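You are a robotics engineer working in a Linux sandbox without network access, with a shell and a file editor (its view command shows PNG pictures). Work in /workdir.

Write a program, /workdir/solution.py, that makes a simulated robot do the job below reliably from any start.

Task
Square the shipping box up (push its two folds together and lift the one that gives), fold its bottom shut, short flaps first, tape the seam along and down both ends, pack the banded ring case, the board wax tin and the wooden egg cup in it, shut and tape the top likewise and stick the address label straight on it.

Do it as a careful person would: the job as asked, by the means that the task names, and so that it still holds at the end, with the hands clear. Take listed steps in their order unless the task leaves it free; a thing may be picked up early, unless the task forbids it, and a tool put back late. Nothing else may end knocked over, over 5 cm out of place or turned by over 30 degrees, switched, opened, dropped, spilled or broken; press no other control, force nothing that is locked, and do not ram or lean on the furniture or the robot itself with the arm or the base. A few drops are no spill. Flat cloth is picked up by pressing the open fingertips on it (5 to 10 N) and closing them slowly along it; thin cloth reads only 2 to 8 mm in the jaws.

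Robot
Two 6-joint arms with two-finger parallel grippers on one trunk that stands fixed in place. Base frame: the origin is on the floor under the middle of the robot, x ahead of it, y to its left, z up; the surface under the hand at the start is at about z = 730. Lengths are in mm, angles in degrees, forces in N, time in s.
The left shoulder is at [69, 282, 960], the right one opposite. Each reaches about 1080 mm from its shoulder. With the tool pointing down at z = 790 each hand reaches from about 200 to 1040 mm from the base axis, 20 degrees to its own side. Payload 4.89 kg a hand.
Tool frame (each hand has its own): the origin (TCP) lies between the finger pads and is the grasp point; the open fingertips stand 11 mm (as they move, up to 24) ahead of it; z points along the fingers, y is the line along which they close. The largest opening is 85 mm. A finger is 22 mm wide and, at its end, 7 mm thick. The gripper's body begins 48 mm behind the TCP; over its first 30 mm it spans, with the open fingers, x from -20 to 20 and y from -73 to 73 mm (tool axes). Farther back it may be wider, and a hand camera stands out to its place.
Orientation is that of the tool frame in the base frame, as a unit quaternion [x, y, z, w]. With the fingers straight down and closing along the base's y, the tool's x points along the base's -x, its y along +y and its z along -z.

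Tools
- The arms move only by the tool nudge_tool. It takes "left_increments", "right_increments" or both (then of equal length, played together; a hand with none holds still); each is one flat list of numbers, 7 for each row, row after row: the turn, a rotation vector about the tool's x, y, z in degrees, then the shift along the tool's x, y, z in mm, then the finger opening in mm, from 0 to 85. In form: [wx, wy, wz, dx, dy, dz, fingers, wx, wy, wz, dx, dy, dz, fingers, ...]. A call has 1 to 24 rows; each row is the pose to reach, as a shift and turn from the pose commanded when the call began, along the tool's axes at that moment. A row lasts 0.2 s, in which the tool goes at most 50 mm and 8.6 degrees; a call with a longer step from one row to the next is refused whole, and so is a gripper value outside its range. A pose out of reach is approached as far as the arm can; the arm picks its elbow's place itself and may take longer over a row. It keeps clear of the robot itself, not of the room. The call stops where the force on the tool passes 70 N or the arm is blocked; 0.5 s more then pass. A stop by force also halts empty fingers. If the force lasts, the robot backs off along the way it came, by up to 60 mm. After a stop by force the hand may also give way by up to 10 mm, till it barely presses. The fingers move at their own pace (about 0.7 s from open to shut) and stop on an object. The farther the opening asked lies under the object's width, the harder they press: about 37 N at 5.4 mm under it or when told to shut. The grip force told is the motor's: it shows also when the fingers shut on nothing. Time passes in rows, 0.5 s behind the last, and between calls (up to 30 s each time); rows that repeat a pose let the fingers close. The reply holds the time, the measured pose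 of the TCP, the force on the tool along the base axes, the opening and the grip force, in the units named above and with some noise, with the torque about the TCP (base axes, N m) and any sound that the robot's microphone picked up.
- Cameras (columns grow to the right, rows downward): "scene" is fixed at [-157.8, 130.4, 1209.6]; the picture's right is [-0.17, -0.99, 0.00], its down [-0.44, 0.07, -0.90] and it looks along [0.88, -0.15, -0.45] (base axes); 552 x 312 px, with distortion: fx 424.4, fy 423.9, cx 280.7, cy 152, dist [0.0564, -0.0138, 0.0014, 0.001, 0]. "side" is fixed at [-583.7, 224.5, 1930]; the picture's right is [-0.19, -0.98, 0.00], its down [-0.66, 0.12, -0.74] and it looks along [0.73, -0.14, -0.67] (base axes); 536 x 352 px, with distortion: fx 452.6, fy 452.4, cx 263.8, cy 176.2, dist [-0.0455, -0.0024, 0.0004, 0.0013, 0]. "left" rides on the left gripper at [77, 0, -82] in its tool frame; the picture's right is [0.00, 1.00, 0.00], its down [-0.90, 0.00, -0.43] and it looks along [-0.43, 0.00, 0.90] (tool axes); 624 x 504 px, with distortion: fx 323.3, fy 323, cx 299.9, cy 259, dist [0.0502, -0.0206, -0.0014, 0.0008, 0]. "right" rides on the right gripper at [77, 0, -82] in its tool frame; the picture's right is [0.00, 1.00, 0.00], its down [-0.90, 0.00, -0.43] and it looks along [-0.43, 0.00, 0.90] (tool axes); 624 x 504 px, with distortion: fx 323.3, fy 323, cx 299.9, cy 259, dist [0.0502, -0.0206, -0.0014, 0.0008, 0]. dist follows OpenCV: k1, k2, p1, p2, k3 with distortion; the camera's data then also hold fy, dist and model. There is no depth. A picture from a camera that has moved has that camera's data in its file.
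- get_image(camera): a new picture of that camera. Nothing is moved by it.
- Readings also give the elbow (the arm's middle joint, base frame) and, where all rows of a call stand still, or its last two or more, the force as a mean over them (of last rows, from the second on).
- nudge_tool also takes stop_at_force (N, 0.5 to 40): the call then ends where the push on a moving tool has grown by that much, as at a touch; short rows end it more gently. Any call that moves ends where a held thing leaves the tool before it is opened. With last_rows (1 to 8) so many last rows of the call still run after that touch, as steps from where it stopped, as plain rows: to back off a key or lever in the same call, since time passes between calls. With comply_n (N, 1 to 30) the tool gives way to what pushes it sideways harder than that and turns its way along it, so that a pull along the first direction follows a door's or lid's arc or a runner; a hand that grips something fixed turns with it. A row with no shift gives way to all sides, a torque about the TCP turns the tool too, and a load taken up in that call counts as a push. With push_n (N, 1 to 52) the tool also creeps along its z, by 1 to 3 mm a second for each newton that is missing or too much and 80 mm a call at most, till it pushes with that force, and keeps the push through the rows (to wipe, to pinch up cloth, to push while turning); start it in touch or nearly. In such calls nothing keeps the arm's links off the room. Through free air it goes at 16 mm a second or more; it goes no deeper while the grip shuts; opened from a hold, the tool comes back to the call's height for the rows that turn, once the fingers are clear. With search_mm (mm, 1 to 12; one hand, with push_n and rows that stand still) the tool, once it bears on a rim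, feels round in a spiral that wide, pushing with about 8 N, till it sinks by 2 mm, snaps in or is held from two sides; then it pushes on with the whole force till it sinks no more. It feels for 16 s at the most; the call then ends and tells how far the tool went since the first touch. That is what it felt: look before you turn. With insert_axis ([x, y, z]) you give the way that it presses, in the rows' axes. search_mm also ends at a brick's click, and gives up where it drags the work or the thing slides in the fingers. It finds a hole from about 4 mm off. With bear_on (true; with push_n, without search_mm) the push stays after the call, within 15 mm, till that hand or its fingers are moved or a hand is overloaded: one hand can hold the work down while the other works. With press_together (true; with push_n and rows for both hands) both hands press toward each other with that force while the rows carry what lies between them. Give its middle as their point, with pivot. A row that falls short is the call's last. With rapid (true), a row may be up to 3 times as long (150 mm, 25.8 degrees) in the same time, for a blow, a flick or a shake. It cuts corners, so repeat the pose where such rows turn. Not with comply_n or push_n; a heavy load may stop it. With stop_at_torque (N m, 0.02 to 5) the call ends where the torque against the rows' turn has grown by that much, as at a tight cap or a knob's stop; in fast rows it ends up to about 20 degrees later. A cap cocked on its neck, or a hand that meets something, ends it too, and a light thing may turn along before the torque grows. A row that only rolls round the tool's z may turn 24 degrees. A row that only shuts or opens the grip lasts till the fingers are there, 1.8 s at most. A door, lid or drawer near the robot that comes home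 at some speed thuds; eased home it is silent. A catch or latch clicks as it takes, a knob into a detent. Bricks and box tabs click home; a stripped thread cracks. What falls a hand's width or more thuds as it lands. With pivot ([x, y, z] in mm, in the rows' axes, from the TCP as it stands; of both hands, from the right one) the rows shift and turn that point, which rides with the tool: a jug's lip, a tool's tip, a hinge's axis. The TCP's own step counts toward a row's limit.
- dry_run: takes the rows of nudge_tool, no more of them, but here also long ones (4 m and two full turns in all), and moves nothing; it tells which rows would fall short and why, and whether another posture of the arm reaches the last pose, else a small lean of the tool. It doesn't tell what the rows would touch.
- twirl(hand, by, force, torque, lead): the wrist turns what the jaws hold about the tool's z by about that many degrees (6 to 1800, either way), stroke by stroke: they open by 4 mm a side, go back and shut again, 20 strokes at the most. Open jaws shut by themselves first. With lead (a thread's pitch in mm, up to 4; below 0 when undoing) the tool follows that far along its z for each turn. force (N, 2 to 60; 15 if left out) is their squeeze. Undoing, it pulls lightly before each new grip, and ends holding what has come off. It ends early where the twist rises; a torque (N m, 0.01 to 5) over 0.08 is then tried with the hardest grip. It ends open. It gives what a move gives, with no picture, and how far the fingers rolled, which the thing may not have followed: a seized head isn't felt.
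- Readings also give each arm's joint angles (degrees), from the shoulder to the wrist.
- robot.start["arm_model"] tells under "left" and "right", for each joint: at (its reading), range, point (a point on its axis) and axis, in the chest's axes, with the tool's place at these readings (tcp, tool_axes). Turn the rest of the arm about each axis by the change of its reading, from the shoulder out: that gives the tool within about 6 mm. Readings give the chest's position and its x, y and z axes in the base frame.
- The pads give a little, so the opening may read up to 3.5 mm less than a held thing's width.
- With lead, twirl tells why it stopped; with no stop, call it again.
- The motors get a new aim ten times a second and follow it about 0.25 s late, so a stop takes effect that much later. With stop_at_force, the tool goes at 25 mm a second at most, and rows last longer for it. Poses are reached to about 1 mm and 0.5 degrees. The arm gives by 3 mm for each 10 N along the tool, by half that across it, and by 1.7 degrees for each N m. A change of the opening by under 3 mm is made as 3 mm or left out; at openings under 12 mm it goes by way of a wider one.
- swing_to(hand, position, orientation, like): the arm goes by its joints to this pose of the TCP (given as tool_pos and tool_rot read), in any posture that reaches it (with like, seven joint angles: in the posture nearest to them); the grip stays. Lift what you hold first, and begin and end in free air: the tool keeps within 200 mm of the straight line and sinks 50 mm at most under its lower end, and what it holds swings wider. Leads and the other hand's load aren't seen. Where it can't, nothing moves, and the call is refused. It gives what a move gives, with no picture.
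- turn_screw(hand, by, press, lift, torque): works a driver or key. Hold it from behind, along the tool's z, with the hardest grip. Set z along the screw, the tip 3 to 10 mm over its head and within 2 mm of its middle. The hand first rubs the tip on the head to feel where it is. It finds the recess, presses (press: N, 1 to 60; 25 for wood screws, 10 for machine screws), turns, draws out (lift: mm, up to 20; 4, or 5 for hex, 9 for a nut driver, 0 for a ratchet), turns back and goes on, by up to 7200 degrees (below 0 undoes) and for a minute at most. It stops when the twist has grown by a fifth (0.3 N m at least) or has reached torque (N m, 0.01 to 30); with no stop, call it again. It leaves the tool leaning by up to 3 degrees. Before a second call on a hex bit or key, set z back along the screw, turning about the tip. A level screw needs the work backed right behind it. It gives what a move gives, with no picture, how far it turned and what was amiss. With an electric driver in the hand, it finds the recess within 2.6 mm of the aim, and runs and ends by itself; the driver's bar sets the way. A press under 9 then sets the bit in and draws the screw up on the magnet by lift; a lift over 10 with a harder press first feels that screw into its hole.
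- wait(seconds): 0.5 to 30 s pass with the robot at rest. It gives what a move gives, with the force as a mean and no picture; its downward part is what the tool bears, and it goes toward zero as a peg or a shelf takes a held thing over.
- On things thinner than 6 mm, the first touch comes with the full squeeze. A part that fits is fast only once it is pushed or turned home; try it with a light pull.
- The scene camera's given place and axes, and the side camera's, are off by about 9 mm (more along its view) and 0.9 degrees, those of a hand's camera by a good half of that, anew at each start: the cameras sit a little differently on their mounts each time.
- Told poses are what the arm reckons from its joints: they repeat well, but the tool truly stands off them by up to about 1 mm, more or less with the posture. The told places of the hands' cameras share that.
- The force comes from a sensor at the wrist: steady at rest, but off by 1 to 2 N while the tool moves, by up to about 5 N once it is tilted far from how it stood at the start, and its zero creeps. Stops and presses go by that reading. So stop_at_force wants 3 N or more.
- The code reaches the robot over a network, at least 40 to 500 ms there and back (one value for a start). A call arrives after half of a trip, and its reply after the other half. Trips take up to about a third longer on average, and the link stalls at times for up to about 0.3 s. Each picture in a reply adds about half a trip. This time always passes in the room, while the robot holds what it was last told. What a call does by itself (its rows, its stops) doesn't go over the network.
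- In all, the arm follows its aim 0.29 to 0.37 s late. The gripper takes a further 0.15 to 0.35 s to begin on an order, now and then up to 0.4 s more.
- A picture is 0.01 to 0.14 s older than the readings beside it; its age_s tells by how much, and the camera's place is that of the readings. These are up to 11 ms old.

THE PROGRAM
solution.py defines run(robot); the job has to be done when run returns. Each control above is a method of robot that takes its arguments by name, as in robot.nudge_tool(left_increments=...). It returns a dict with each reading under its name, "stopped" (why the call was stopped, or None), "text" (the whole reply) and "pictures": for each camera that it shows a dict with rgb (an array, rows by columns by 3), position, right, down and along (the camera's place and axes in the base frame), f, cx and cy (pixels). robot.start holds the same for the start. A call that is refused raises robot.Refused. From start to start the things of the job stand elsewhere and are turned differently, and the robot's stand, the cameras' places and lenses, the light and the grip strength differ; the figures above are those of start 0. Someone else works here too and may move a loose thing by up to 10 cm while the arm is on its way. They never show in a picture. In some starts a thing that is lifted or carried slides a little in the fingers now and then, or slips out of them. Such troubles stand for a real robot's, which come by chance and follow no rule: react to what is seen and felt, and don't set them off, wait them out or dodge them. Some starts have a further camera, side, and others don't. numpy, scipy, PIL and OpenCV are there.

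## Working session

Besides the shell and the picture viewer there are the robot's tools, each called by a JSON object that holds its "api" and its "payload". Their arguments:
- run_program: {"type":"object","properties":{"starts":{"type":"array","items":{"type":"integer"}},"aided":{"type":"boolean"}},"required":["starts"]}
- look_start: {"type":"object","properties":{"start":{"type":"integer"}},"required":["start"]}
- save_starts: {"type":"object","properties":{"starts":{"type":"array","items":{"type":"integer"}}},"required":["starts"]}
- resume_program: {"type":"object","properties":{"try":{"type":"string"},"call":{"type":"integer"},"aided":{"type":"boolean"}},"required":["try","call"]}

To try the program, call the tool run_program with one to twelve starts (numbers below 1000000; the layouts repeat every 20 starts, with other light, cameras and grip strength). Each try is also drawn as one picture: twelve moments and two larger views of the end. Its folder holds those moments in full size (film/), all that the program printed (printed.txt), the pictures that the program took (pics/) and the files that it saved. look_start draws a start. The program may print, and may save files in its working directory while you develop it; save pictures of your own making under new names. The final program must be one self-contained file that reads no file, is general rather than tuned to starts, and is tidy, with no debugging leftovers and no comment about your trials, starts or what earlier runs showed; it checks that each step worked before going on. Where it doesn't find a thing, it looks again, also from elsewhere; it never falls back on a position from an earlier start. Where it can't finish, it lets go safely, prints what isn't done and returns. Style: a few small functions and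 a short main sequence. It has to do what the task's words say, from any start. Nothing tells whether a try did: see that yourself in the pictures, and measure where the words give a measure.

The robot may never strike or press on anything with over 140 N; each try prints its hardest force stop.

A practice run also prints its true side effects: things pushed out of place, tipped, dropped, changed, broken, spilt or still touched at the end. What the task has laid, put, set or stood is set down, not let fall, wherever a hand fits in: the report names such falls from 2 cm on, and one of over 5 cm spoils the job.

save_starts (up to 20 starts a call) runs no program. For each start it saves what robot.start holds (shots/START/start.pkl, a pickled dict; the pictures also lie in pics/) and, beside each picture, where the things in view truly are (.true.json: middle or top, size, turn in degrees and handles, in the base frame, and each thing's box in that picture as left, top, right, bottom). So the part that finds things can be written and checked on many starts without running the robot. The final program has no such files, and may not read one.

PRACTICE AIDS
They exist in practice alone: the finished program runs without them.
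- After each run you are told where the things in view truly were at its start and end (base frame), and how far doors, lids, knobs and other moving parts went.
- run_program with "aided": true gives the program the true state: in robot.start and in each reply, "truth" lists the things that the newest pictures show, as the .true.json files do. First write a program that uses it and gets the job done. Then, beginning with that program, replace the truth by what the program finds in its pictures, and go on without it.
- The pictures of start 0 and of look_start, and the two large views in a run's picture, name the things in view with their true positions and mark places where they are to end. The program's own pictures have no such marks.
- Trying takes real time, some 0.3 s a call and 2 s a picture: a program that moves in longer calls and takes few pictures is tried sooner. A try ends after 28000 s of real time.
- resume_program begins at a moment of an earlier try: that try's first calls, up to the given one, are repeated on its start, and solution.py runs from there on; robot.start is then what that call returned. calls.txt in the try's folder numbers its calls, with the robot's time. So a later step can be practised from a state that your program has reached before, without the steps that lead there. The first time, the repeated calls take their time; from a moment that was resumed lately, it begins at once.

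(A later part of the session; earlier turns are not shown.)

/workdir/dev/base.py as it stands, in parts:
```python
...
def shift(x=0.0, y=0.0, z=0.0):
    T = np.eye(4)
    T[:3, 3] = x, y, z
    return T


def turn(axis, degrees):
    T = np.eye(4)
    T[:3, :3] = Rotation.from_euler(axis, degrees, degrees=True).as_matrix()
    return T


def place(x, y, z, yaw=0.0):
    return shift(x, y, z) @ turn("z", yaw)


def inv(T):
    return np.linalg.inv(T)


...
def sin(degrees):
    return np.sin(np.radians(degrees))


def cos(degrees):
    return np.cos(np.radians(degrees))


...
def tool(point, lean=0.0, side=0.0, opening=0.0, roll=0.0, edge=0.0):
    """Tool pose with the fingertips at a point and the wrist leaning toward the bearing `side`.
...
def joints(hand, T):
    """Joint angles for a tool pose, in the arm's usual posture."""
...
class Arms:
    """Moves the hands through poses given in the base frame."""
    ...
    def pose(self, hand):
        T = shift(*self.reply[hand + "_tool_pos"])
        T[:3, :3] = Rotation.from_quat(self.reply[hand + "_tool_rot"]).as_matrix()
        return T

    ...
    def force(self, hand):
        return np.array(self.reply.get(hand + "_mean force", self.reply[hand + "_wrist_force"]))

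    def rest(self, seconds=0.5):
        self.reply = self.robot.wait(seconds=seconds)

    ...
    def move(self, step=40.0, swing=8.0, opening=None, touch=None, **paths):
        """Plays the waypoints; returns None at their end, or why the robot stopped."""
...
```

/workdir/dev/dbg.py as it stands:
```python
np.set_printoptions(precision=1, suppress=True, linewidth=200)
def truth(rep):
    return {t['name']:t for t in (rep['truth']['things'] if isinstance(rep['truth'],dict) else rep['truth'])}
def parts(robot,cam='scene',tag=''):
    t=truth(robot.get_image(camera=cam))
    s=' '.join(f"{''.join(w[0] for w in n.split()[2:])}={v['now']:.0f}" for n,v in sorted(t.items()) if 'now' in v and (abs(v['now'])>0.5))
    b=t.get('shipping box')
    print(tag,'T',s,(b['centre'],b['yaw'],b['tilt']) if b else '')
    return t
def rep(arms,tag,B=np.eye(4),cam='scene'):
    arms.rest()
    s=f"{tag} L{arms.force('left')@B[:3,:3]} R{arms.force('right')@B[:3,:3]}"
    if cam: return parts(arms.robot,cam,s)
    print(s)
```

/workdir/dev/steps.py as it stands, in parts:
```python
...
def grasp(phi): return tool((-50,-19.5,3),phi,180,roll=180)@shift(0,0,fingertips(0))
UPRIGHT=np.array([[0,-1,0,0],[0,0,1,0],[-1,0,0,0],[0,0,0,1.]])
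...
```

View /workdir/tmp/m.png

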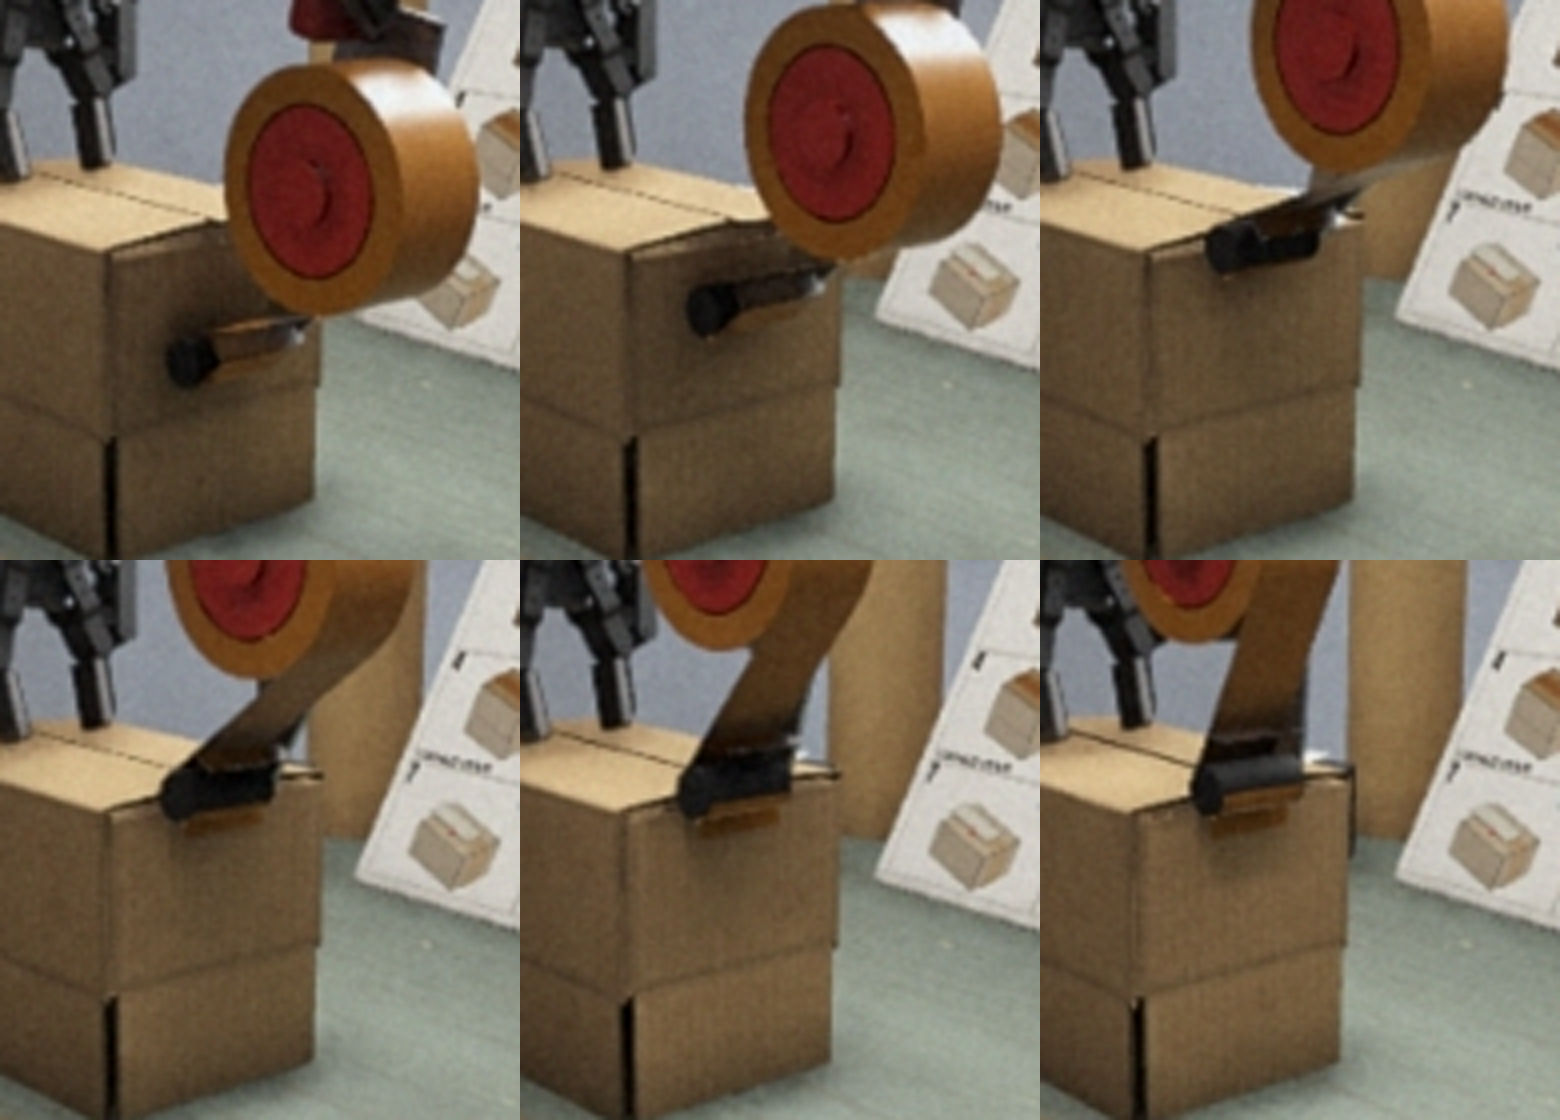

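View /workdir/tmp/m2.png

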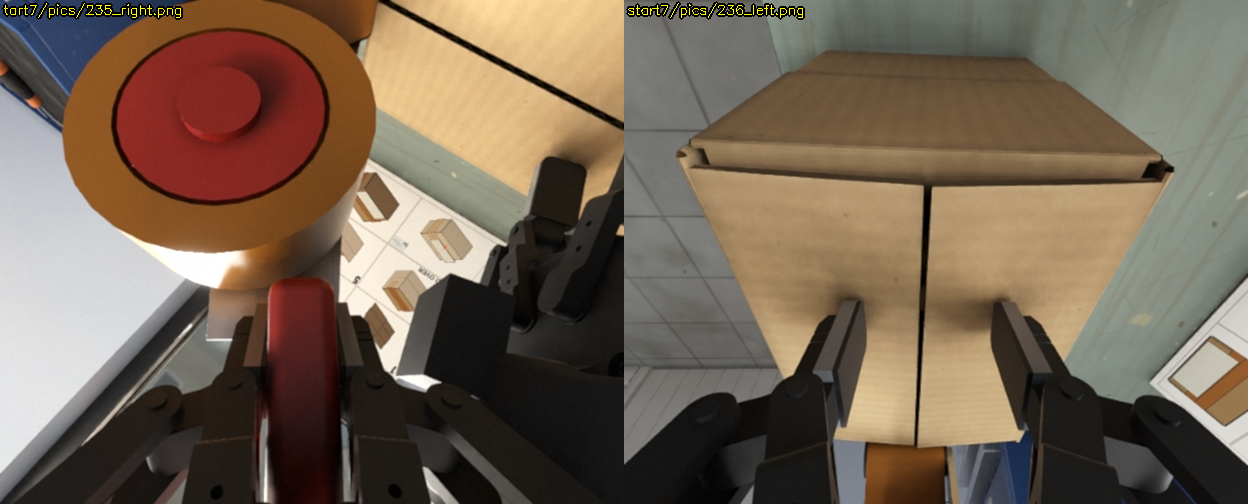

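```bash
cd /workdir; cat > dev/e13.py <<'E'
def run(robot):
    a=Arms(robot)
    B=place(643,-84,841.5,135)
    gun=lambda x,z,lean: B@shift(x,0,z)@turn('y',lean)@UPRIGHT@shift(-141.5,50.5,0)@grasp(46)
    def where(): 
        T=inv(B)@a.pose('right')@inv(UPRIGHT@shift(-141.5,50.5,0)@grasp(46)); return T[:3,3]
    a.opening['right']=0; a.opening['left']=50
    def R(tag,cam='scene'):
        rep(a,f'{tag} {where()}',B,cam)
    a.move(right=gun(-100,-10,-10),step=2,touch=3); R('touch',None)
    a.move(left=shift(0,0,-7)@a.aim['left']); R('left',None)
    x=where()[0]+3
    z=-20
    for d in (2,4,6):
        a.move(right=gun(x+d,z,-10),step=2); R('press',None)
        z+=12
        a.move(right=gun(x+d,z,-10),step=3); R('up')
    x+=6
    a.move(right=gun(x,44,-10),step=4); R('up')
    for t in (30,60,90):
        a.move(right=[gun(x+6-6*cos(s),44+8*sin(s),-10+s*.15) for s in range(t-20,t+1,10)],step=4,swing=4); R(t)
    a.move(right=gun(-70,52,5),step=4,swing=4); R('top')
    a.move(left=shift(0,0,10)@a.aim['left'],step=4); R('left off')
    robot.get_image(camera='left')
E
cat dev/base.py dev/dbg.py dev/steps.py dev/e13.py > solution.py
cat > dev/zoom.py <<'E'
import cv2,numpy as np,sys
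out,cols,sc,x0,y0,x1,y1=sys.argv[1],int(sys.argv[2]),float(sys.argv[3]),*map(int,sys.argv[4:8])
ims=[]
for f in sys.argv[8:]:
    im=cv2.resize(cv2.imread(f)[y0:y1,x0:x1],None,fx=sc,fy=sc,interpolation=cv2.INTER_CUBIC)
    cv2.putText(im,f.split('/')[-1][:-4],(2,12),0,.45,(0,255,255),1); ims.append(im)
while len(ims)%cols: ims.append(0*ims[0])
cv2.imwrite(out,np.vstack([np.hstack(ims[i:i+cols]) for i in range(0,len(ims),cols)]))
E
```

```text
(no output)
```

{"api": "resume_program", "payload": {"try": "runs/021_start7", "call": 173, "aided": true}}

```text
start 7: the program ran to its end; ended at 276 s after 38 calls; force stops 0; side effects: parcel gun is still touched; picture: runs/023_start7/film.png
truly, at the start (base frame, mm): shipping box middle [640.0, 17.0, 732.0], turned -60.0 degrees; banded ring case middle [872.0, -371.0, 748.0], turned -71.0 degrees; shipping box inside top [606.0, -3.0, 798.0], turned -60.0 degrees; board wax tin middle [480.0, 115.0, 744.0], turned 84.0 degrees; wooden egg cup middle [539.0, 216.0, 750.0], turned 129.0 degrees; address label middle [680.0, 264.0, 805.0], turned -22.0 degrees; label feeder middle [681.0, 267.0, 767.0], turned -22.0 degrees; shipping box back bottom flap middle [637.0, -135.0, 740.0], turned to 0.0 degrees (shut 90.0, open 0.0); shipping box right bottom flap middle [656.0, -159.0, 734.0], turned to -0.0 degrees (shut 90.0, open 0.0); shipping box left wall middle [625.0, 43.0, 738.0], turned to 2.0 degrees (shut 90.0, open 0.0); shipping box left bottom flap middle [560.0, 5.0, 738.0], turned to 0.0 degrees (shut 90.0, open 0.0); shipping box left top flap middle [690.0, 81.0, 738.0], turned to 0.0 degrees (shut 90.0, open 0.0); shipping box back wall middle [705.0, -95.0, 740.0], turned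 to 178.0 degrees (shut 90.0, open 0.0); shipping box right wall middle [721.0, -122.0, 734.0], turned to 2.0 degrees (shut 90.0, open 0.0); shipping box front bottom flap middle [572.0, -23.0, 732.0], turned to 0.0 degrees (shut 90.0, open 0.0); shipping box front top flap middle [708.0, 57.0, 732.0], turned to 0.0 degrees (shut 90.0, open 0.0)
truly, at the end (base frame, mm): shipping box middle [594.0, -129.0, 841.0], turned -45.0 degrees; banded ring case middle [872.0, -371.0, 748.0], turned -71.0 degrees; shipping box inside top [641.0, -82.0, 881.0], turned -45.0 degrees; board wax tin middle [480.0, 115.0, 744.0], turned 84.0 degrees; wooden egg cup middle [539.0, 216.0, 750.0], turned 129.0 degrees; address label middle [680.0, 264.0, 805.0], turned -22.0 degrees; shipping box left bottom flap middle [597.0, -40.0, 883.0], turned to 90.0 degrees (shut 90.0, open 0.0); shipping box front bottom flap middle [617.0, -105.0, 887.0], turned to 90.3 degrees (shut 90.0, open 0.0); shipping box back bottom flap middle [670.0, -63.0, 887.0], turned to 90.4 degrees (shut 90.0, open 0.0); red tape gun middle [715.0, -163.0, 1046.0], turned -65.0 degrees; shipping box left wall middle [575.0, -15.0, 841.0], turned to 87.0 degrees (shut 90.0, open 0.0); shipping box back wall middle [693.0, -39.0, 841.0], turned to 93.0 degrees (shut 90.0, open 0.0); shipping box right bottom flap middle [689.0, -128.0, 883.0], turned to 90.0 degrees (shut 90.0, open 0.0); shipping box left top flap middle [576.0, -16.0, 767.0], turned to 1.4 degrees (shut 90.0, open 0.0); shipping box right wall middle [712.0, -153.0, 841.0], turned to 87.0 degrees (shut 90.0, open 0.0); shipping box front top flap middle [594.0, -128.0, 763.0], turned to 1.5 degrees (shut 90.0, open 0.0)
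truly, parts that move: shipping box back bottom flap turns from 90 (shut) to 0 (open) degrees: 0 at the start, 0 to 90.4 on the way, 90.4 at the end; shipping box right bottom flap turns from 90 (shut) to 0 (open) degrees: -0 at the start, -0 to 90 on the way, 90 at the end; shipping box left wall turns from 90 (shut) to 0 (open) degrees: 2 at the start, 2 to 87 on the way, 87 at the end; shipping box left bottom flap turns from 90 (shut) to 0 (open) degrees: 0 at the start, 0 to 90 on the way, 90 at the end; shipping box left top flap turns from 90 (shut) to 0 (open) degrees: 0 at the start, 0 to 1.4 on the way, 1.4 at the end; shipping box back wall turns from 90 (shut) to 0 (open) degrees: 178 at the start, 93 to 178 on the way, 93 at the end; shipping box right wall turns from 90 (shut) to 0 (open) degrees: 2 at the start, 2 to 87 on the way, 87 at the end; shipping box front bottom flap turns from 90 (shut) to 0 (open) degrees: 0 at the start, 0 to 90.4 on the way, 90.3 at the end
touch [-112.     1.2  -11.1] L[2.6 0.  6.9] R[-4.   0.6 -3.7]
left [-112.     1.3  -11.1] L[ 3.7  0.4 13.2] R[-4.   0.6 -3.8]
press [-111.8   -1.1  -20.8] L[ 3.8  0.4 13.2] R[-7.4  1.  -2.9]
up [-111.7   -0.5   -9.8] L[ 3.9  0.4 13.3] R[-6.7  0.8 -4.6] T bbf=90 bw=93 fbf=90 ftf=2 lbf=90 ltf=1 lw=87 rbf=90 rw=87 ([594.0, -129.0, 841.0], -45.0, 90)
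press [-112.    -0.4   -9.6] L[ 3.9  0.4 13.2] R[-8.4  0.9 -3.7]
up [-111.3   -0.4    2.2] L[ 4.   0.3 13.2] R[-7.8  1.3 -4.4] T bbf=90 bw=93 fbf=90 ftf=2 lbf=90 ltf=1 lw=87 rbf=90 rw=87 ([594.0, -129.0, 841.0], -45.0, 90)
press [-111.4   -1.3    3. ] L[ 4.   0.3 13.3] R[-9.4  0.4 -4. ]
up [-110.8   -0.5   13.7] L[ 4.1  0.3 13.3] R[-8.4  0.9 -4.6] T bbf=90 bw=93 fbf=90 ftf=2 lbf=90 ltf=1 lw=87 rbf=90 rw=87 ([594.0, -129.0, 841.0], -45.0, 90)
up [-109.8    0.1   41.5] L[ 4.1  0.3 13.3] R[-8.6  1.2 -4.7] T bbf=90 bw=93 fbf=90 ftf=2 lbf=90 ltf=1 lw=87 rbf=90 rw=87 ([594.0, -129.0, 841.0], -45.0, 90)
30 [-107.6   -0.2   48.9] L[ 3.8  0.3 13.2] R[-8.2  1.  -0.4] T bbf=90 bw=93 fbf=90 ftf=2 lbf=90 ltf=1 lw=87 rbf=90 rw=87 ([594.0, -129.0, 841.0], -45.0, 90)
60 [-105.8   -0.4   51.7] L[ 3.8  0.2 13.2] R[-7.8  0.6 -1.8] T bbf=90 bw=93 fbf=90 ftf=2 lbf=90 ltf=1 lw=87 rbf=90 rw=87 ([594.0, -129.0, 841.0], -45.0, 90)
90 [-104.1   -1.1   54.1] L[ 3.9  0.2 13.2] R[-9.2  0.5  1. ] T bbf=90 bw=93 fbf=90 ftf=2 lbf=90 ltf=1 lw=87 rbf=90 rw=87 ([594.0, -129.0, 841.0], -45.0, 90)
top [-69.5  -1.4  58.6] L[ 3.   0.2 12.7] R[-4.5  0.3  8.5] T bbf=90 bw=93 fbf=90 ftf=2 lbf=90 ltf=1 lw=87 rbf=90 rw=87 ([594.0, -129.0, 841.0], -45.0, 90)
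STOPPED stopped in row 3 (left hand): the held thing left the tool; the commanded pose is now the measured one
left off [-68.   -1.7  58.7] L[ 0.4 -0.  -0.3] R[-2.9  0.6 -2.8] T bbf=90 bw=93 fbf=90 ftf=2 lbf=90 ltf=1 lw=87 rbf=90 rw=87 ([594.0, -129.0, 841.0], -45.0, 90)
```

```bash
cd /workdir; python3 dev/zoom.py tmp/m.png 3 3 180 80 350 220 $(ls runs/023_start7/pics/*scene.png | tail -9)
```

```text
(no output)
```

View /workdir/tmp/m.png

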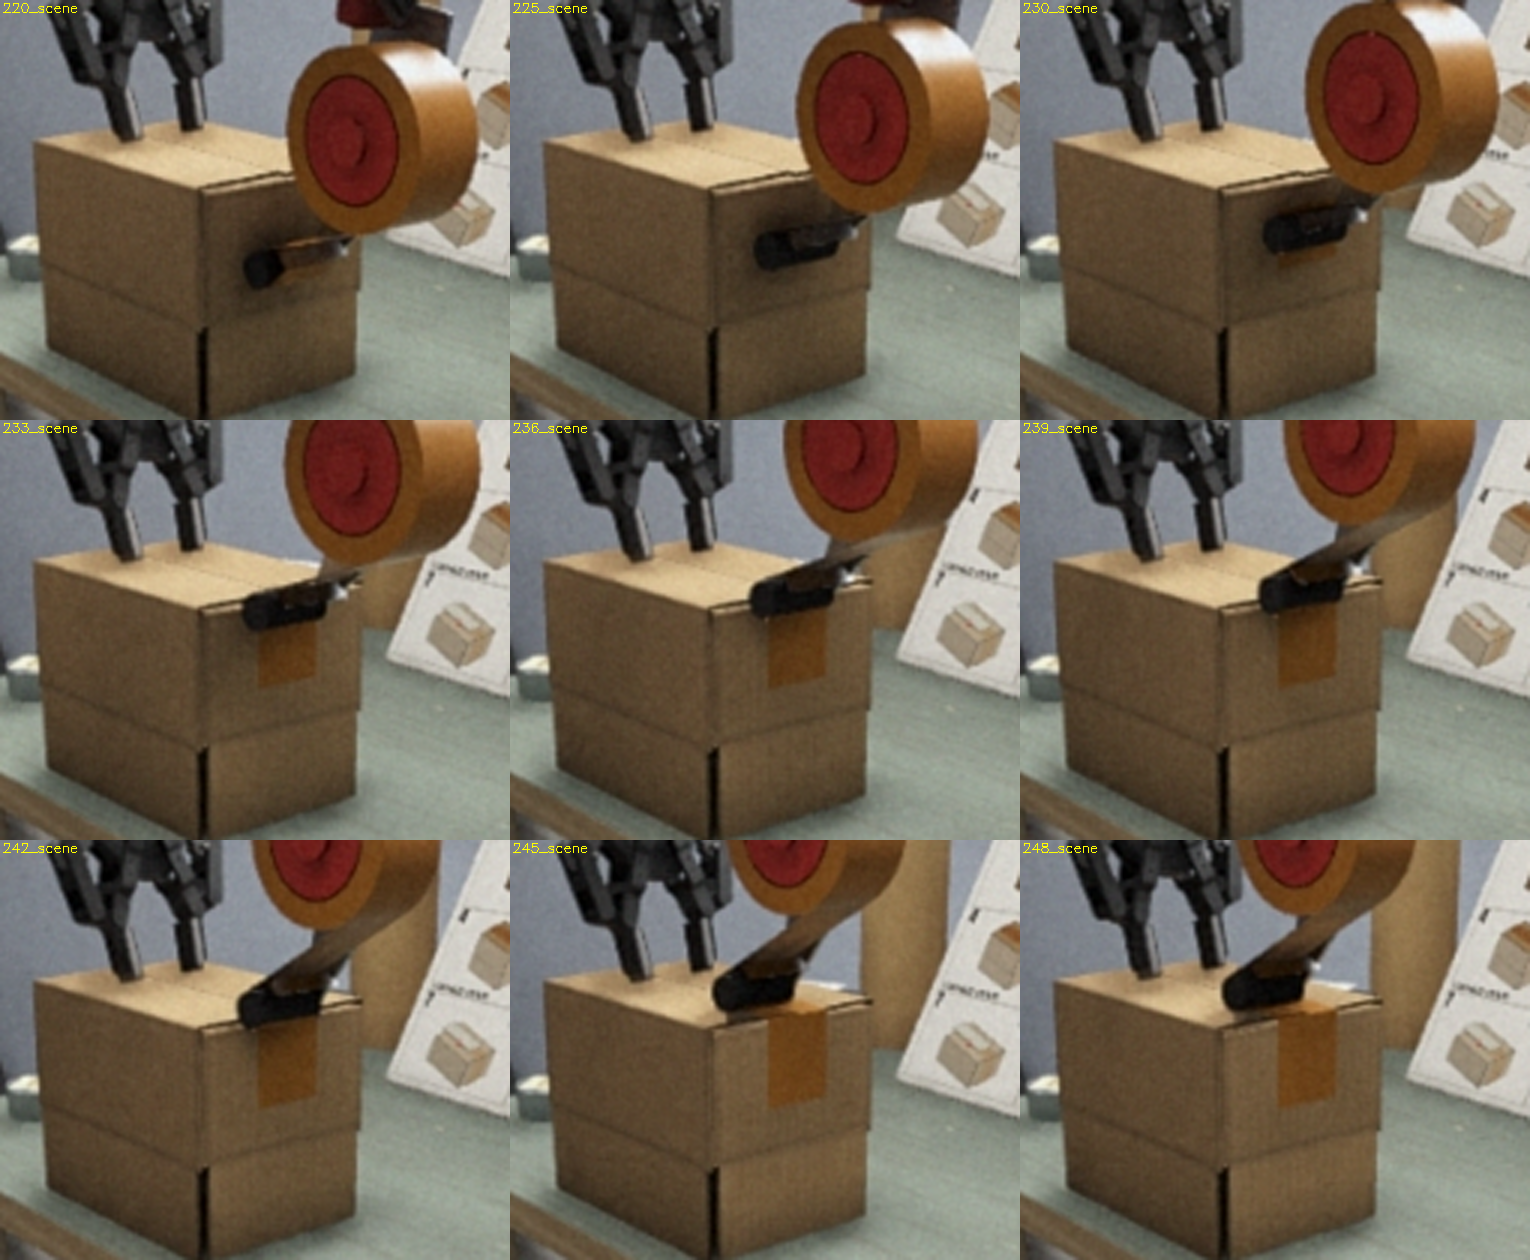

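```bash
cd /workdir; tail -8 runs/023_start7/calls.txt; cat > dev/e14.py <<'E'
def run(robot):
    a=Arms(robot)
    B=place(643,-84,841.5,135)
    gun=lambda x,z,lean: B@shift(x,0,z)@turn('y',lean)@UPRIGHT@shift(-141.5,50.5,0)@grasp(46)
    def where(): 
        T=inv(B)@a.pose('right')@inv(UPRIGHT@shift(-141.5,50.5,0)@grasp(46)); return T[:3,3]
    a.opening['right']=0; a.opening['left']=50
    def R(tag,cam='scene'):
        rep(a,f'{tag} {where()}',B,cam)
    a.move(right=gun(-68,53,5),step=2); R('press',None)
    hold=lambda z: B@tool((0,-54,z),40,-90,85,edge=11)
    print(joints('left',hold(47)))
    a.move(left=[shift(0,0,30)@a.aim['left'],hold(75)],opening=85,step=20); R('left moved',None)
    a.move(left=hold(38),step=5); R('left holds')
    a.move(right=gun(0,53,35),step=6,swing=4); R('mid')
    a.move(right=gun(95,53,55),step=6,swing=4); R('end')
    for t in (30,60,90):
        a.move(right=[gun(95+7*sin(s),44+9*cos(s),55+s*.15) for s in range(t-20,t+1,10)],step=4,swing=4); R(t)
    a.move(right=gun(102,20,70),step=4,swing=4); R('down')
    a.move(right=gun(102,-12,70),step=4,swing=4); R('down')
    for l in (55,45,35,25):
        a.move(right=gun(102,-12,l),step=4,swing=4); R(l)
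    a.move(right=gun(150,-12,25),step=4,swing=4); R('away')
    robot.get_image(camera='left'); robot.get_image(camera='right')
E
cat dev/base.py dev/dbg.py dev/steps.py dev/e14.py > solution.py; grep -c . runs/023_start7/calls.txt
```

```text
204 269.4 s get_image
205 271.9 s nudge_tool
206 272.9 s wait
207 273.0 s get_image
208 274.8 s nudge_tool
209 275.9 s wait
210 275.9 s get_image
211 276.0 s get_image
211
```

{"api": "resume_program", "payload": {"try": "runs/023_start7", "call": 209, "aided": true}}

```text
start 7: the program ran to its end; ended at 339 s after 47 calls; force stops 0; side effects: parcel back bottom is still touched; parcel gun is still touched; picture: runs/024_start7/film.png
truly, at the start (base frame, mm): shipping box middle [640.0, 17.0, 732.0], turned -60.0 degrees; banded ring case middle [872.0, -371.0, 748.0], turned -71.0 degrees; shipping box inside top [606.0, -3.0, 798.0], turned -60.0 degrees; board wax tin middle [480.0, 115.0, 744.0], turned 84.0 degrees; wooden egg cup middle [539.0, 216.0, 750.0], turned 129.0 degrees; address label middle [680.0, 264.0, 805.0], turned -22.0 degrees; label feeder middle [681.0, 267.0, 767.0], turned -22.0 degrees; shipping box back bottom flap middle [637.0, -135.0, 740.0], turned to 0.0 degrees (shut 90.0, open 0.0); shipping box right bottom flap middle [656.0, -159.0, 734.0], turned to -0.0 degrees (shut 90.0, open 0.0); shipping box left wall middle [625.0, 43.0, 738.0], turned to 2.0 degrees (shut 90.0, open 0.0); shipping box left bottom flap middle [560.0, 5.0, 738.0], turned to 0.0 degrees (shut 90.0, open 0.0); shipping box left top flap middle [690.0, 81.0, 738.0], turned to 0.0 degrees (shut 90.0, open 0.0); shipping box back wall middle [705.0, -95.0, 740.0], turned to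 178.0 degrees (shut 90.0, open 0.0); shipping box right wall middle [721.0, -122.0, 734.0], turned to 2.0 degrees (shut 90.0, open 0.0); shipping box front bottom flap middle [572.0, -23.0, 732.0], turned to 0.0 degrees (shut 90.0, open 0.0); shipping box front top flap middle [708.0, 57.0, 732.0], turned to 0.0 degrees (shut 90.0, open 0.0)
truly, at the end (base frame, mm): shipping box middle [601.0, -134.0, 841.0], turned -44.0 degrees; banded ring case middle [872.0, -371.0, 748.0], turned -71.0 degrees; shipping box inside top [648.0, -86.0, 881.0], turned -44.0 degrees; board wax tin middle [480.0, 115.0, 744.0], turned 84.0 degrees; wooden egg cup middle [539.0, 216.0, 750.0], turned 129.0 degrees; address label middle [680.0, 264.0, 805.0], turned -22.0 degrees; shipping box back bottom flap middle [675.0, -65.0, 887.0], turned to 90.3 degrees (shut 90.0, open 0.0); shipping box back wall middle [698.0, -41.0, 841.0], turned to 92.3 degrees (shut 90.0, open 0.0); red tape gun middle [520.0, 30.0, 978.0], turned -52.0 degrees; shipping box front bottom flap middle [624.0, -110.0, 887.0], turned to 90.3 degrees (shut 90.0, open 0.0); shipping box right bottom flap middle [696.0, -131.0, 883.0], turned to 90.0 degrees (shut 90.0, open 0.0); shipping box left wall middle [580.0, -20.0, 841.0], turned to 87.7 degrees (shut 90.0, open 0.0); shipping box right wall middle [719.0, -155.0, 841.0], turned to 87.7 degrees (shut 90.0, open 0.0); shipping box back top flap middle [697.0, -42.0, 763.0], turned to 2.1 degrees (shut 90.0, open 0.0); shipping box left top flap middle [581.0, -21.0, 767.0], turned to 1.3 degrees (shut 90.0, open 0.0); shipping box right top flap middle [719.0, -155.0, 767.0], turned to -0.0 degrees (shut 90.0, open 0.0)
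truly, parts that move: shipping box back bottom flap turns from 90 (shut) to 0 (open) degrees: 0 at the start, 0 to 90.4 on the way, 90.3 at the end; shipping box right bottom flap turns from 90 (shut) to 0 (open) degrees: -0 at the start, -0 to 90 on the way, 90 at the end; shipping box left wall turns from 90 (shut) to 0 (open) degrees: 2 at the start, 2 to 87.7 on the way, 87.7 at the end; shipping box left bottom flap turns from 90 (shut) to 0 (open) degrees: 0 at the start, 0 to 90 on the way, 90 at the end; shipping box left top flap turns from 90 (shut) to 0 (open) degrees: 0 at the start, 0 to 1.4 on the way, 1.3 at the end; shipping box back wall turns from 90 (shut) to 0 (open) degrees: 178 at the start, 92.3 to 178 on the way, 92.3 at the end; shipping box right wall turns from 90 (shut) to 0 (open) degrees: 2 at the start, 2 to 87.7 on the way, 87.7 at the end; shipping box front bottom flap turns from 90 (shut) to 0 (open) degrees: 0 at the start, 0 to 90.4 on the way, 90.3 at the end
press [-68.5  -2.   58.8] L[ 0.4 -0.  -0.2] R[-3.1 -0.1  8.6]
[  16.5   50.9   54.    83.2   55.6 -125.3]
left moved [-68.5  -2.1  58.8] L[0.  1.  0.7] R[-3.4 -0.   8.2]
left holds [-68.6  -2.3  58.7] L[ 2.4  2.3 20.4] R[-3.5 -0.4  7.2] T bbf=90 btf=1 bw=93 fbf=90 lbf=90 ltf=1 lw=87 rbf=90 rw=87 ([594.0, -128.0, 841.0], -45.0, 90)
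mid [-4.6  0.4 58.7] L[ 2.4  1.3 20.3] R[-3.9  0.1  4.4] T bbf=90 btf=2 bw=93 fbf=90 lbf=90 ltf=1 lw=87 rbf=90 rw=87 ([594.0, -128.0, 841.0], -45.0, 90)
end [90.7  1.1 58.7] L[ 2.2  0.9 20.3] R[-4.1  0.2  3.5] T bbf=90 btf=2 bw=93 fbf=90 lbf=90 ltf=1 lw=87 rbf=90 rw=87 ([594.0, -128.0, 841.0], -45.0, 90)
30 [95.1  0.9 58.6] L[ 2.2  0.9 20.2] R[-3.8 -0.5  4.7] T bbf=90 btf=2 bw=93 fbf=90 lbf=90 ltf=1 lw=87 rbf=90 rw=87 ([594.0, -128.0, 841.0], -45.0, 90)
60 [97.5  1.3 58.5] L[ 1.6  0.8 19.9] R[-0.7  0.   7.8] T bbf=90 btf=2 bw=93 fbf=90 lbf=90 ltf=1 lw=87 rbf=90 rw=87 ([594.0, -128.0, 841.0], -45.0, 90)
90 [105.8  -0.   50.4] L[ 0.   0.9 19.6] R[ 8.2 -0.   7.6] T bbf=90 btf=2 bw=93 fbf=90 lbf=90 ltf=1 lw=87 rbf=90 rw=87 ([595.0, -129.0, 841.0], -45.0, 90)
down [103.8  -0.2  16.6] L[-3.2  1.  18.6] R[-0.3  0.3 -3.6] T bbf=90 btf=2 bw=93 fbf=90 lbf=90 ltf=1 lw=87 rbf=90 rw=87 ([599.0, -132.0, 841.0], -44.0, 90)
down [104.   -0.8 -14.6] L[-3.1  0.9 18.7] R[-0.3  0.1 -3.5] T bbf=90 btf=2 bw=93 fbf=90 lbf=90 ltf=1 lw=87 rbf=90 rw=87 ([599.0, -132.0, 841.0], -44.0, 90)
55 [103.3  -0.9 -14.4] L[-2.9  0.9 18.8] R[-0.1 -0.2 -4.3] T bbf=90 btf=2 bw=93 fbf=90 lbf=90 ltf=1 lw=87 rbf=90 rw=87 ([599.0, -132.0, 841.0], -44.0, 90)
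45 [103.1  -0.5 -13.5] L[-2.8  0.8 18.8] R[-0.9  0.2 -3.7] T bbf=90 btf=2 bw=93 fbf=90 lbf=90 ltf=1 lw=87 rbf=90 rw=87 ([599.0, -132.0, 841.0], -44.0, 90)
35 [108.5  -0.1 -12. ] L[-3.4  0.6 18.3] R[7.2 0.2 1.2] T bbf=90 btf=2 bw=93 fbf=90 lbf=90 ltf=1 lw=87 rbf=90 rw=87 ([599.0, -132.0, 841.0], -44.0, 90)
25 [115.2  -2.2  -7.6] L[-4.7  0.8 16.9] R[14.3  0.8 10.4] T bbf=90 btf=2 bw=92 fbf=90 lbf=90 ltf=1 lw=88 rbf=90 rw=88 ([601.0, -134.0, 841.0], -44.0, 90)
away [149.3  -0.1 -12.5] L[-2.5  1.  18.2] R[-3.   0.3 -3.4] T bbf=90 btf=2 bw=92 fbf=90 lbf=90 ltf=1 lw=88 rbf=90 rw=88 ([601.0, -134.0, 841.0], -44.0, 90)
```

```bash
cd /workdir; python3 dev/zoom.py tmp/m.png 4 1.7 90 20 340 230 $(ls runs/024_start7/pics/*scene.png | tail -13)
```

```text
(no output)
```

View /workdir/tmp/m.png

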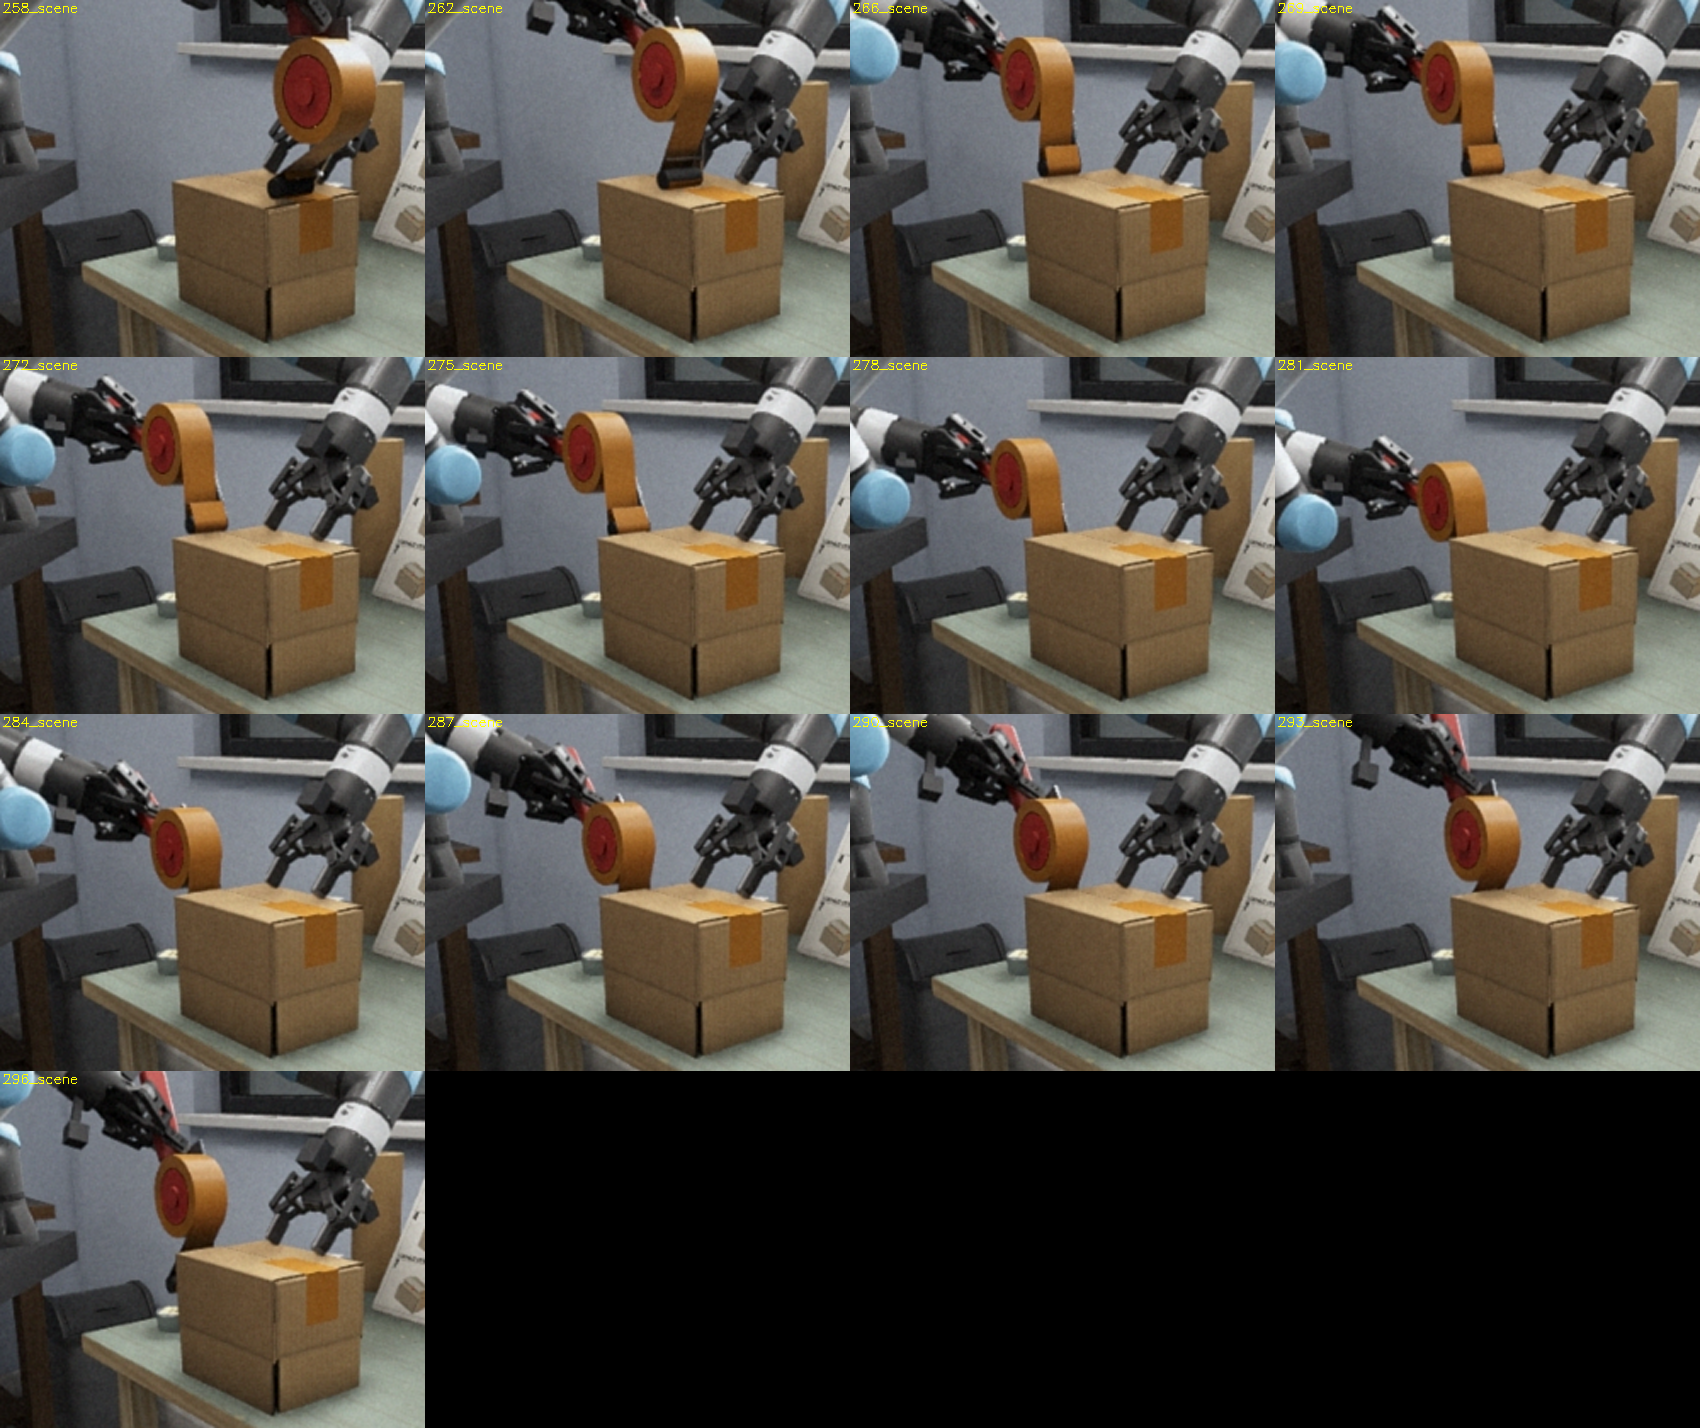

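```bash
cd /workdir; cat > dev/e15.py <<'E'
def run(robot):
    a=Arms(robot)
    B=place(643,-84,841.5,135)
    gun=lambda x,z,lean: B@shift(x,0,z)@turn('y',lean)@UPRIGHT@shift(-141.5,50.5,0)@grasp(46)
    def where(): 
        T=inv(B)@a.pose('right')@inv(UPRIGHT@shift(-141.5,50.5,0)@grasp(46)); return T[:3,3], round(float(np.degrees(np.arctan2(T[0,2],T[0,0]))),1)
    a.opening['right']=0; a.opening['left']=50
    def R(tag,cam='scene'):
        a.rest(); print(tag,where(),a.force('right')@B[:3,:3],[l for l in a.reply['text'].splitlines() if 'sound' in l or 'heard' in l])
        if cam: robot.get_image(camera=cam)
    a.move(right=gun(-68,53,5),step=2)
    hold=lambda z: B@tool((0,-54,z),40,-90,85,edge=11)
    a.move(left=[shift(0,0,30)@a.aim['left'],hold(75)],opening=85,step=20)
    a.move(left=hold(38),step=5)
    for l in (20,28,32,36,40,48):
        a.move(right=gun(-68,52,l),step=6,swing=4); R(l)
    a.move(right=[gun(-68,80,48),gun(-40,80,45)],step=10); R('lifted')
    a.move(right=[gun(-40,50,45),gun(-10,50,45)],step=4); R('restart 45')
    for l in (30,20,10,0,-10):
        a.move(right=gun(-10,52,l),step=6,swing=4); R(l)
    a.move(right=[gun(-10,80,-10),gun(20,80,20)],step=10); R('lifted')
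    a.move(right=[gun(20,50,20),gun(60,50,20)],step=4); R('restart 20')
    for z in (70,95,130,180):
        a.move(right=gun(60,z,20),step=6,swing=4); R(('z',z))
E
cat dev/base.py dev/dbg.py dev/steps.py dev/e15.py > solution.py
```

```text
(no output)
```

{"api": "resume_program", "payload": {"try": "runs/023_start7", "call": 209}}

```text
start 7: the program ran to its end; ended at 347 s after 60 calls; force stops 0; side effects: parcel back bottom is still touched; parcel gun is still touched; picture: runs/025_start7/film.png
truly, at the start (base frame, mm): shipping box middle [640.0, 17.0, 732.0], turned -60.0 degrees; banded ring case middle [872.0, -371.0, 748.0], turned -71.0 degrees; shipping box inside top [606.0, -3.0, 798.0], turned -60.0 degrees; board wax tin middle [480.0, 115.0, 744.0], turned 84.0 degrees; wooden egg cup middle [539.0, 216.0, 750.0], turned 129.0 degrees; address label middle [680.0, 264.0, 805.0], turned -22.0 degrees; label feeder middle [681.0, 267.0, 767.0], turned -22.0 degrees; shipping box back bottom flap middle [637.0, -135.0, 740.0], turned to 0.0 degrees (shut 90.0, open 0.0); shipping box right bottom flap middle [656.0, -159.0, 734.0], turned to -0.0 degrees (shut 90.0, open 0.0); shipping box left wall middle [625.0, 43.0, 738.0], turned to 2.0 degrees (shut 90.0, open 0.0); shipping box left bottom flap middle [560.0, 5.0, 738.0], turned to 0.0 degrees (shut 90.0, open 0.0); shipping box left top flap middle [690.0, 81.0, 738.0], turned to 0.0 degrees (shut 90.0, open 0.0); shipping box back wall middle [705.0, -95.0, 740.0], turned to 178.0 degrees (shut 90.0, open 0.0); shipping box right wall middle [721.0, -122.0, 734.0], turned to 2.0 degrees (shut 90.0, open 0.0); shipping box front bottom flap middle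 [572.0, -23.0, 732.0], turned to 0.0 degrees (shut 90.0, open 0.0); shipping box front top flap middle [708.0, 57.0, 732.0], turned to 0.0 degrees (shut 90.0, open 0.0)
truly, at the end (base frame, mm): shipping box middle [595.0, -128.0, 841.0], turned -45.0 degrees; banded ring case middle [872.0, -371.0, 748.0], turned -71.0 degrees; shipping box inside top [642.0, -81.0, 881.0], turned -45.0 degrees; board wax tin middle [480.0, 115.0, 744.0], turned 84.0 degrees; wooden egg cup middle [539.0, 216.0, 750.0], turned 129.0 degrees; address label middle [680.0, 264.0, 805.0], turned -22.0 degrees; shipping box back bottom flap middle [670.0, -62.0, 887.0], turned to 90.3 degrees (shut 90.0, open 0.0); shipping box back wall middle [694.0, -39.0, 841.0], turned to 93.0 degrees (shut 90.0, open 0.0); red tape gun middle [593.0, -43.0, 1171.0], turned -53.0 degrees; shipping box right bottom flap middle [690.0, -127.0, 883.0], turned to 90.0 degrees (shut 90.0, open 0.0); shipping box left bottom flap middle [598.0, -39.0, 883.0], turned to 90.0 degrees (shut 90.0, open 0.0); shipping box front bottom flap middle [618.0, -105.0, 887.0], turned to 90.3 degrees (shut 90.0, open 0.0); shipping box right wall middle [712.0, -152.0, 841.0], turned to 87.0 degrees (shut 90.0, open 0.0); shipping box left wall middle [576.0, -15.0, 841.0], turned to 87.0 degrees (shut 90.0, open 0.0); shipping box back top flap middle [693.0, -39.0, 763.0], turned to 1.6 degrees (shut 90.0, open 0.0); shipping box left top flap middle [577.0, -15.0, 767.0], turned to 1.3 degrees (shut 90.0, open 0.0)
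truly, parts that move: shipping box back bottom flap turns from 90 (shut) to 0 (open) degrees: 0 at the start, 0 to 90.4 on the way, 90.3 at the end; shipping box right bottom flap turns from 90 (shut) to 0 (open) degrees: -0 at the start, -0 to 90 on the way, 90 at the end; shipping box left wall turns from 90 (shut) to 0 (open) degrees: 2 at the start, 2 to 87 on the way, 87 at the end; shipping box left bottom flap turns from 90 (shut) to 0 (open) degrees: 0 at the start, 0 to 90 on the way, 90 at the end; shipping box left top flap turns from 90 (shut) to 0 (open) degrees: 0 at the start, 0 to 1.4 on the way, 1.3 at the end; shipping box back wall turns from 90 (shut) to 0 (open) degrees: 178 at the start, 93 to 178 on the way, 93 at the end; shipping box right wall turns from 90 (shut) to 0 (open) degrees: 2 at the start, 2 to 87 on the way, 87 at the end; shipping box front bottom flap turns from 90 (shut) to 0 (open) degrees: 0 at the start, 0 to 90.4 on the way, 90.3 at the end
20 (array([-69.8,  -1.1,  58.8]), 20.9) [-1.9  0.2  9.5] []
28 (array([-70.6,  -0.6,  58.9]), 29.2) [-2.4  0.1  8.8] []
32 (array([-70.7,  -0.4,  58.8]), 33.3) [-2.   0.1  8.6] []
36 (array([-71.4,  -0.3,  59. ]), 37.4) [-2.9  0.5  6.3] []
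40 (array([-72.1,  -0.1,  59. ]), 41.6) [-3.8  0.4  5.8] []
48 (array([-71.8,   0.8,  59.1]), 49.7) [-3.1  0.5  4.7] []
lifted (array([-40.1,   0.4,  80.2]), 45.3) [-3.2  0.2 -3.7] []
restart 45 (array([-16.6,   0.3,  59. ]), 47.6) [-4.   0.8  6. ] []
30 (array([-15.9,   0.2,  58.7]), 32.1) [-2.6 -0.1  6.6] []
20 (array([-15.3,   0.1,  58.7]), 21.7) [-3.   0.6  8.7] []
10 (array([-14.1,  -0.1,  58.6]), 11.3) [-3.3  0.5 11.2] []
0 (array([-11.4,   0.1,  58.1]), 0.4) [-3.8  0.8 11. ] []
-10 (array([-9.1,  0.2, 57.8]), -10.1) [-4.   1.5  9.2] []
lifted (array([20.4,  0.3, 79.4]), 19.9) [-3.1  0.2 -3.4] []
restart 20 (array([52.4, -0.9, 59.3]), 22.1) [-5.2  1.  12.4] []
('z', 70) (array([60.7, -0.3, 69. ]), 19.9) [-2.8  0.2 -3.7] []
('z', 95) (array([60.7,  0.4, 94.3]), 19.9) [-2.6  0.3 -3.8] []
('z', 130) (array([ 60.9,   0.2, 129.7]), 19.9) [-2.8  0.3 -3.9] []
('z', 180) (array([ 61.2,   0.4, 179.3]), 19.9) [-2.7  0.2 -3.6] []
```

```bash
cd /workdir; python3 dev/zoom.py tmp/m.png 5 2.6 185 55 315 175 $(ls runs/025_start7/pics/*scene.png | tail -19)
```

```text
(no output)
```

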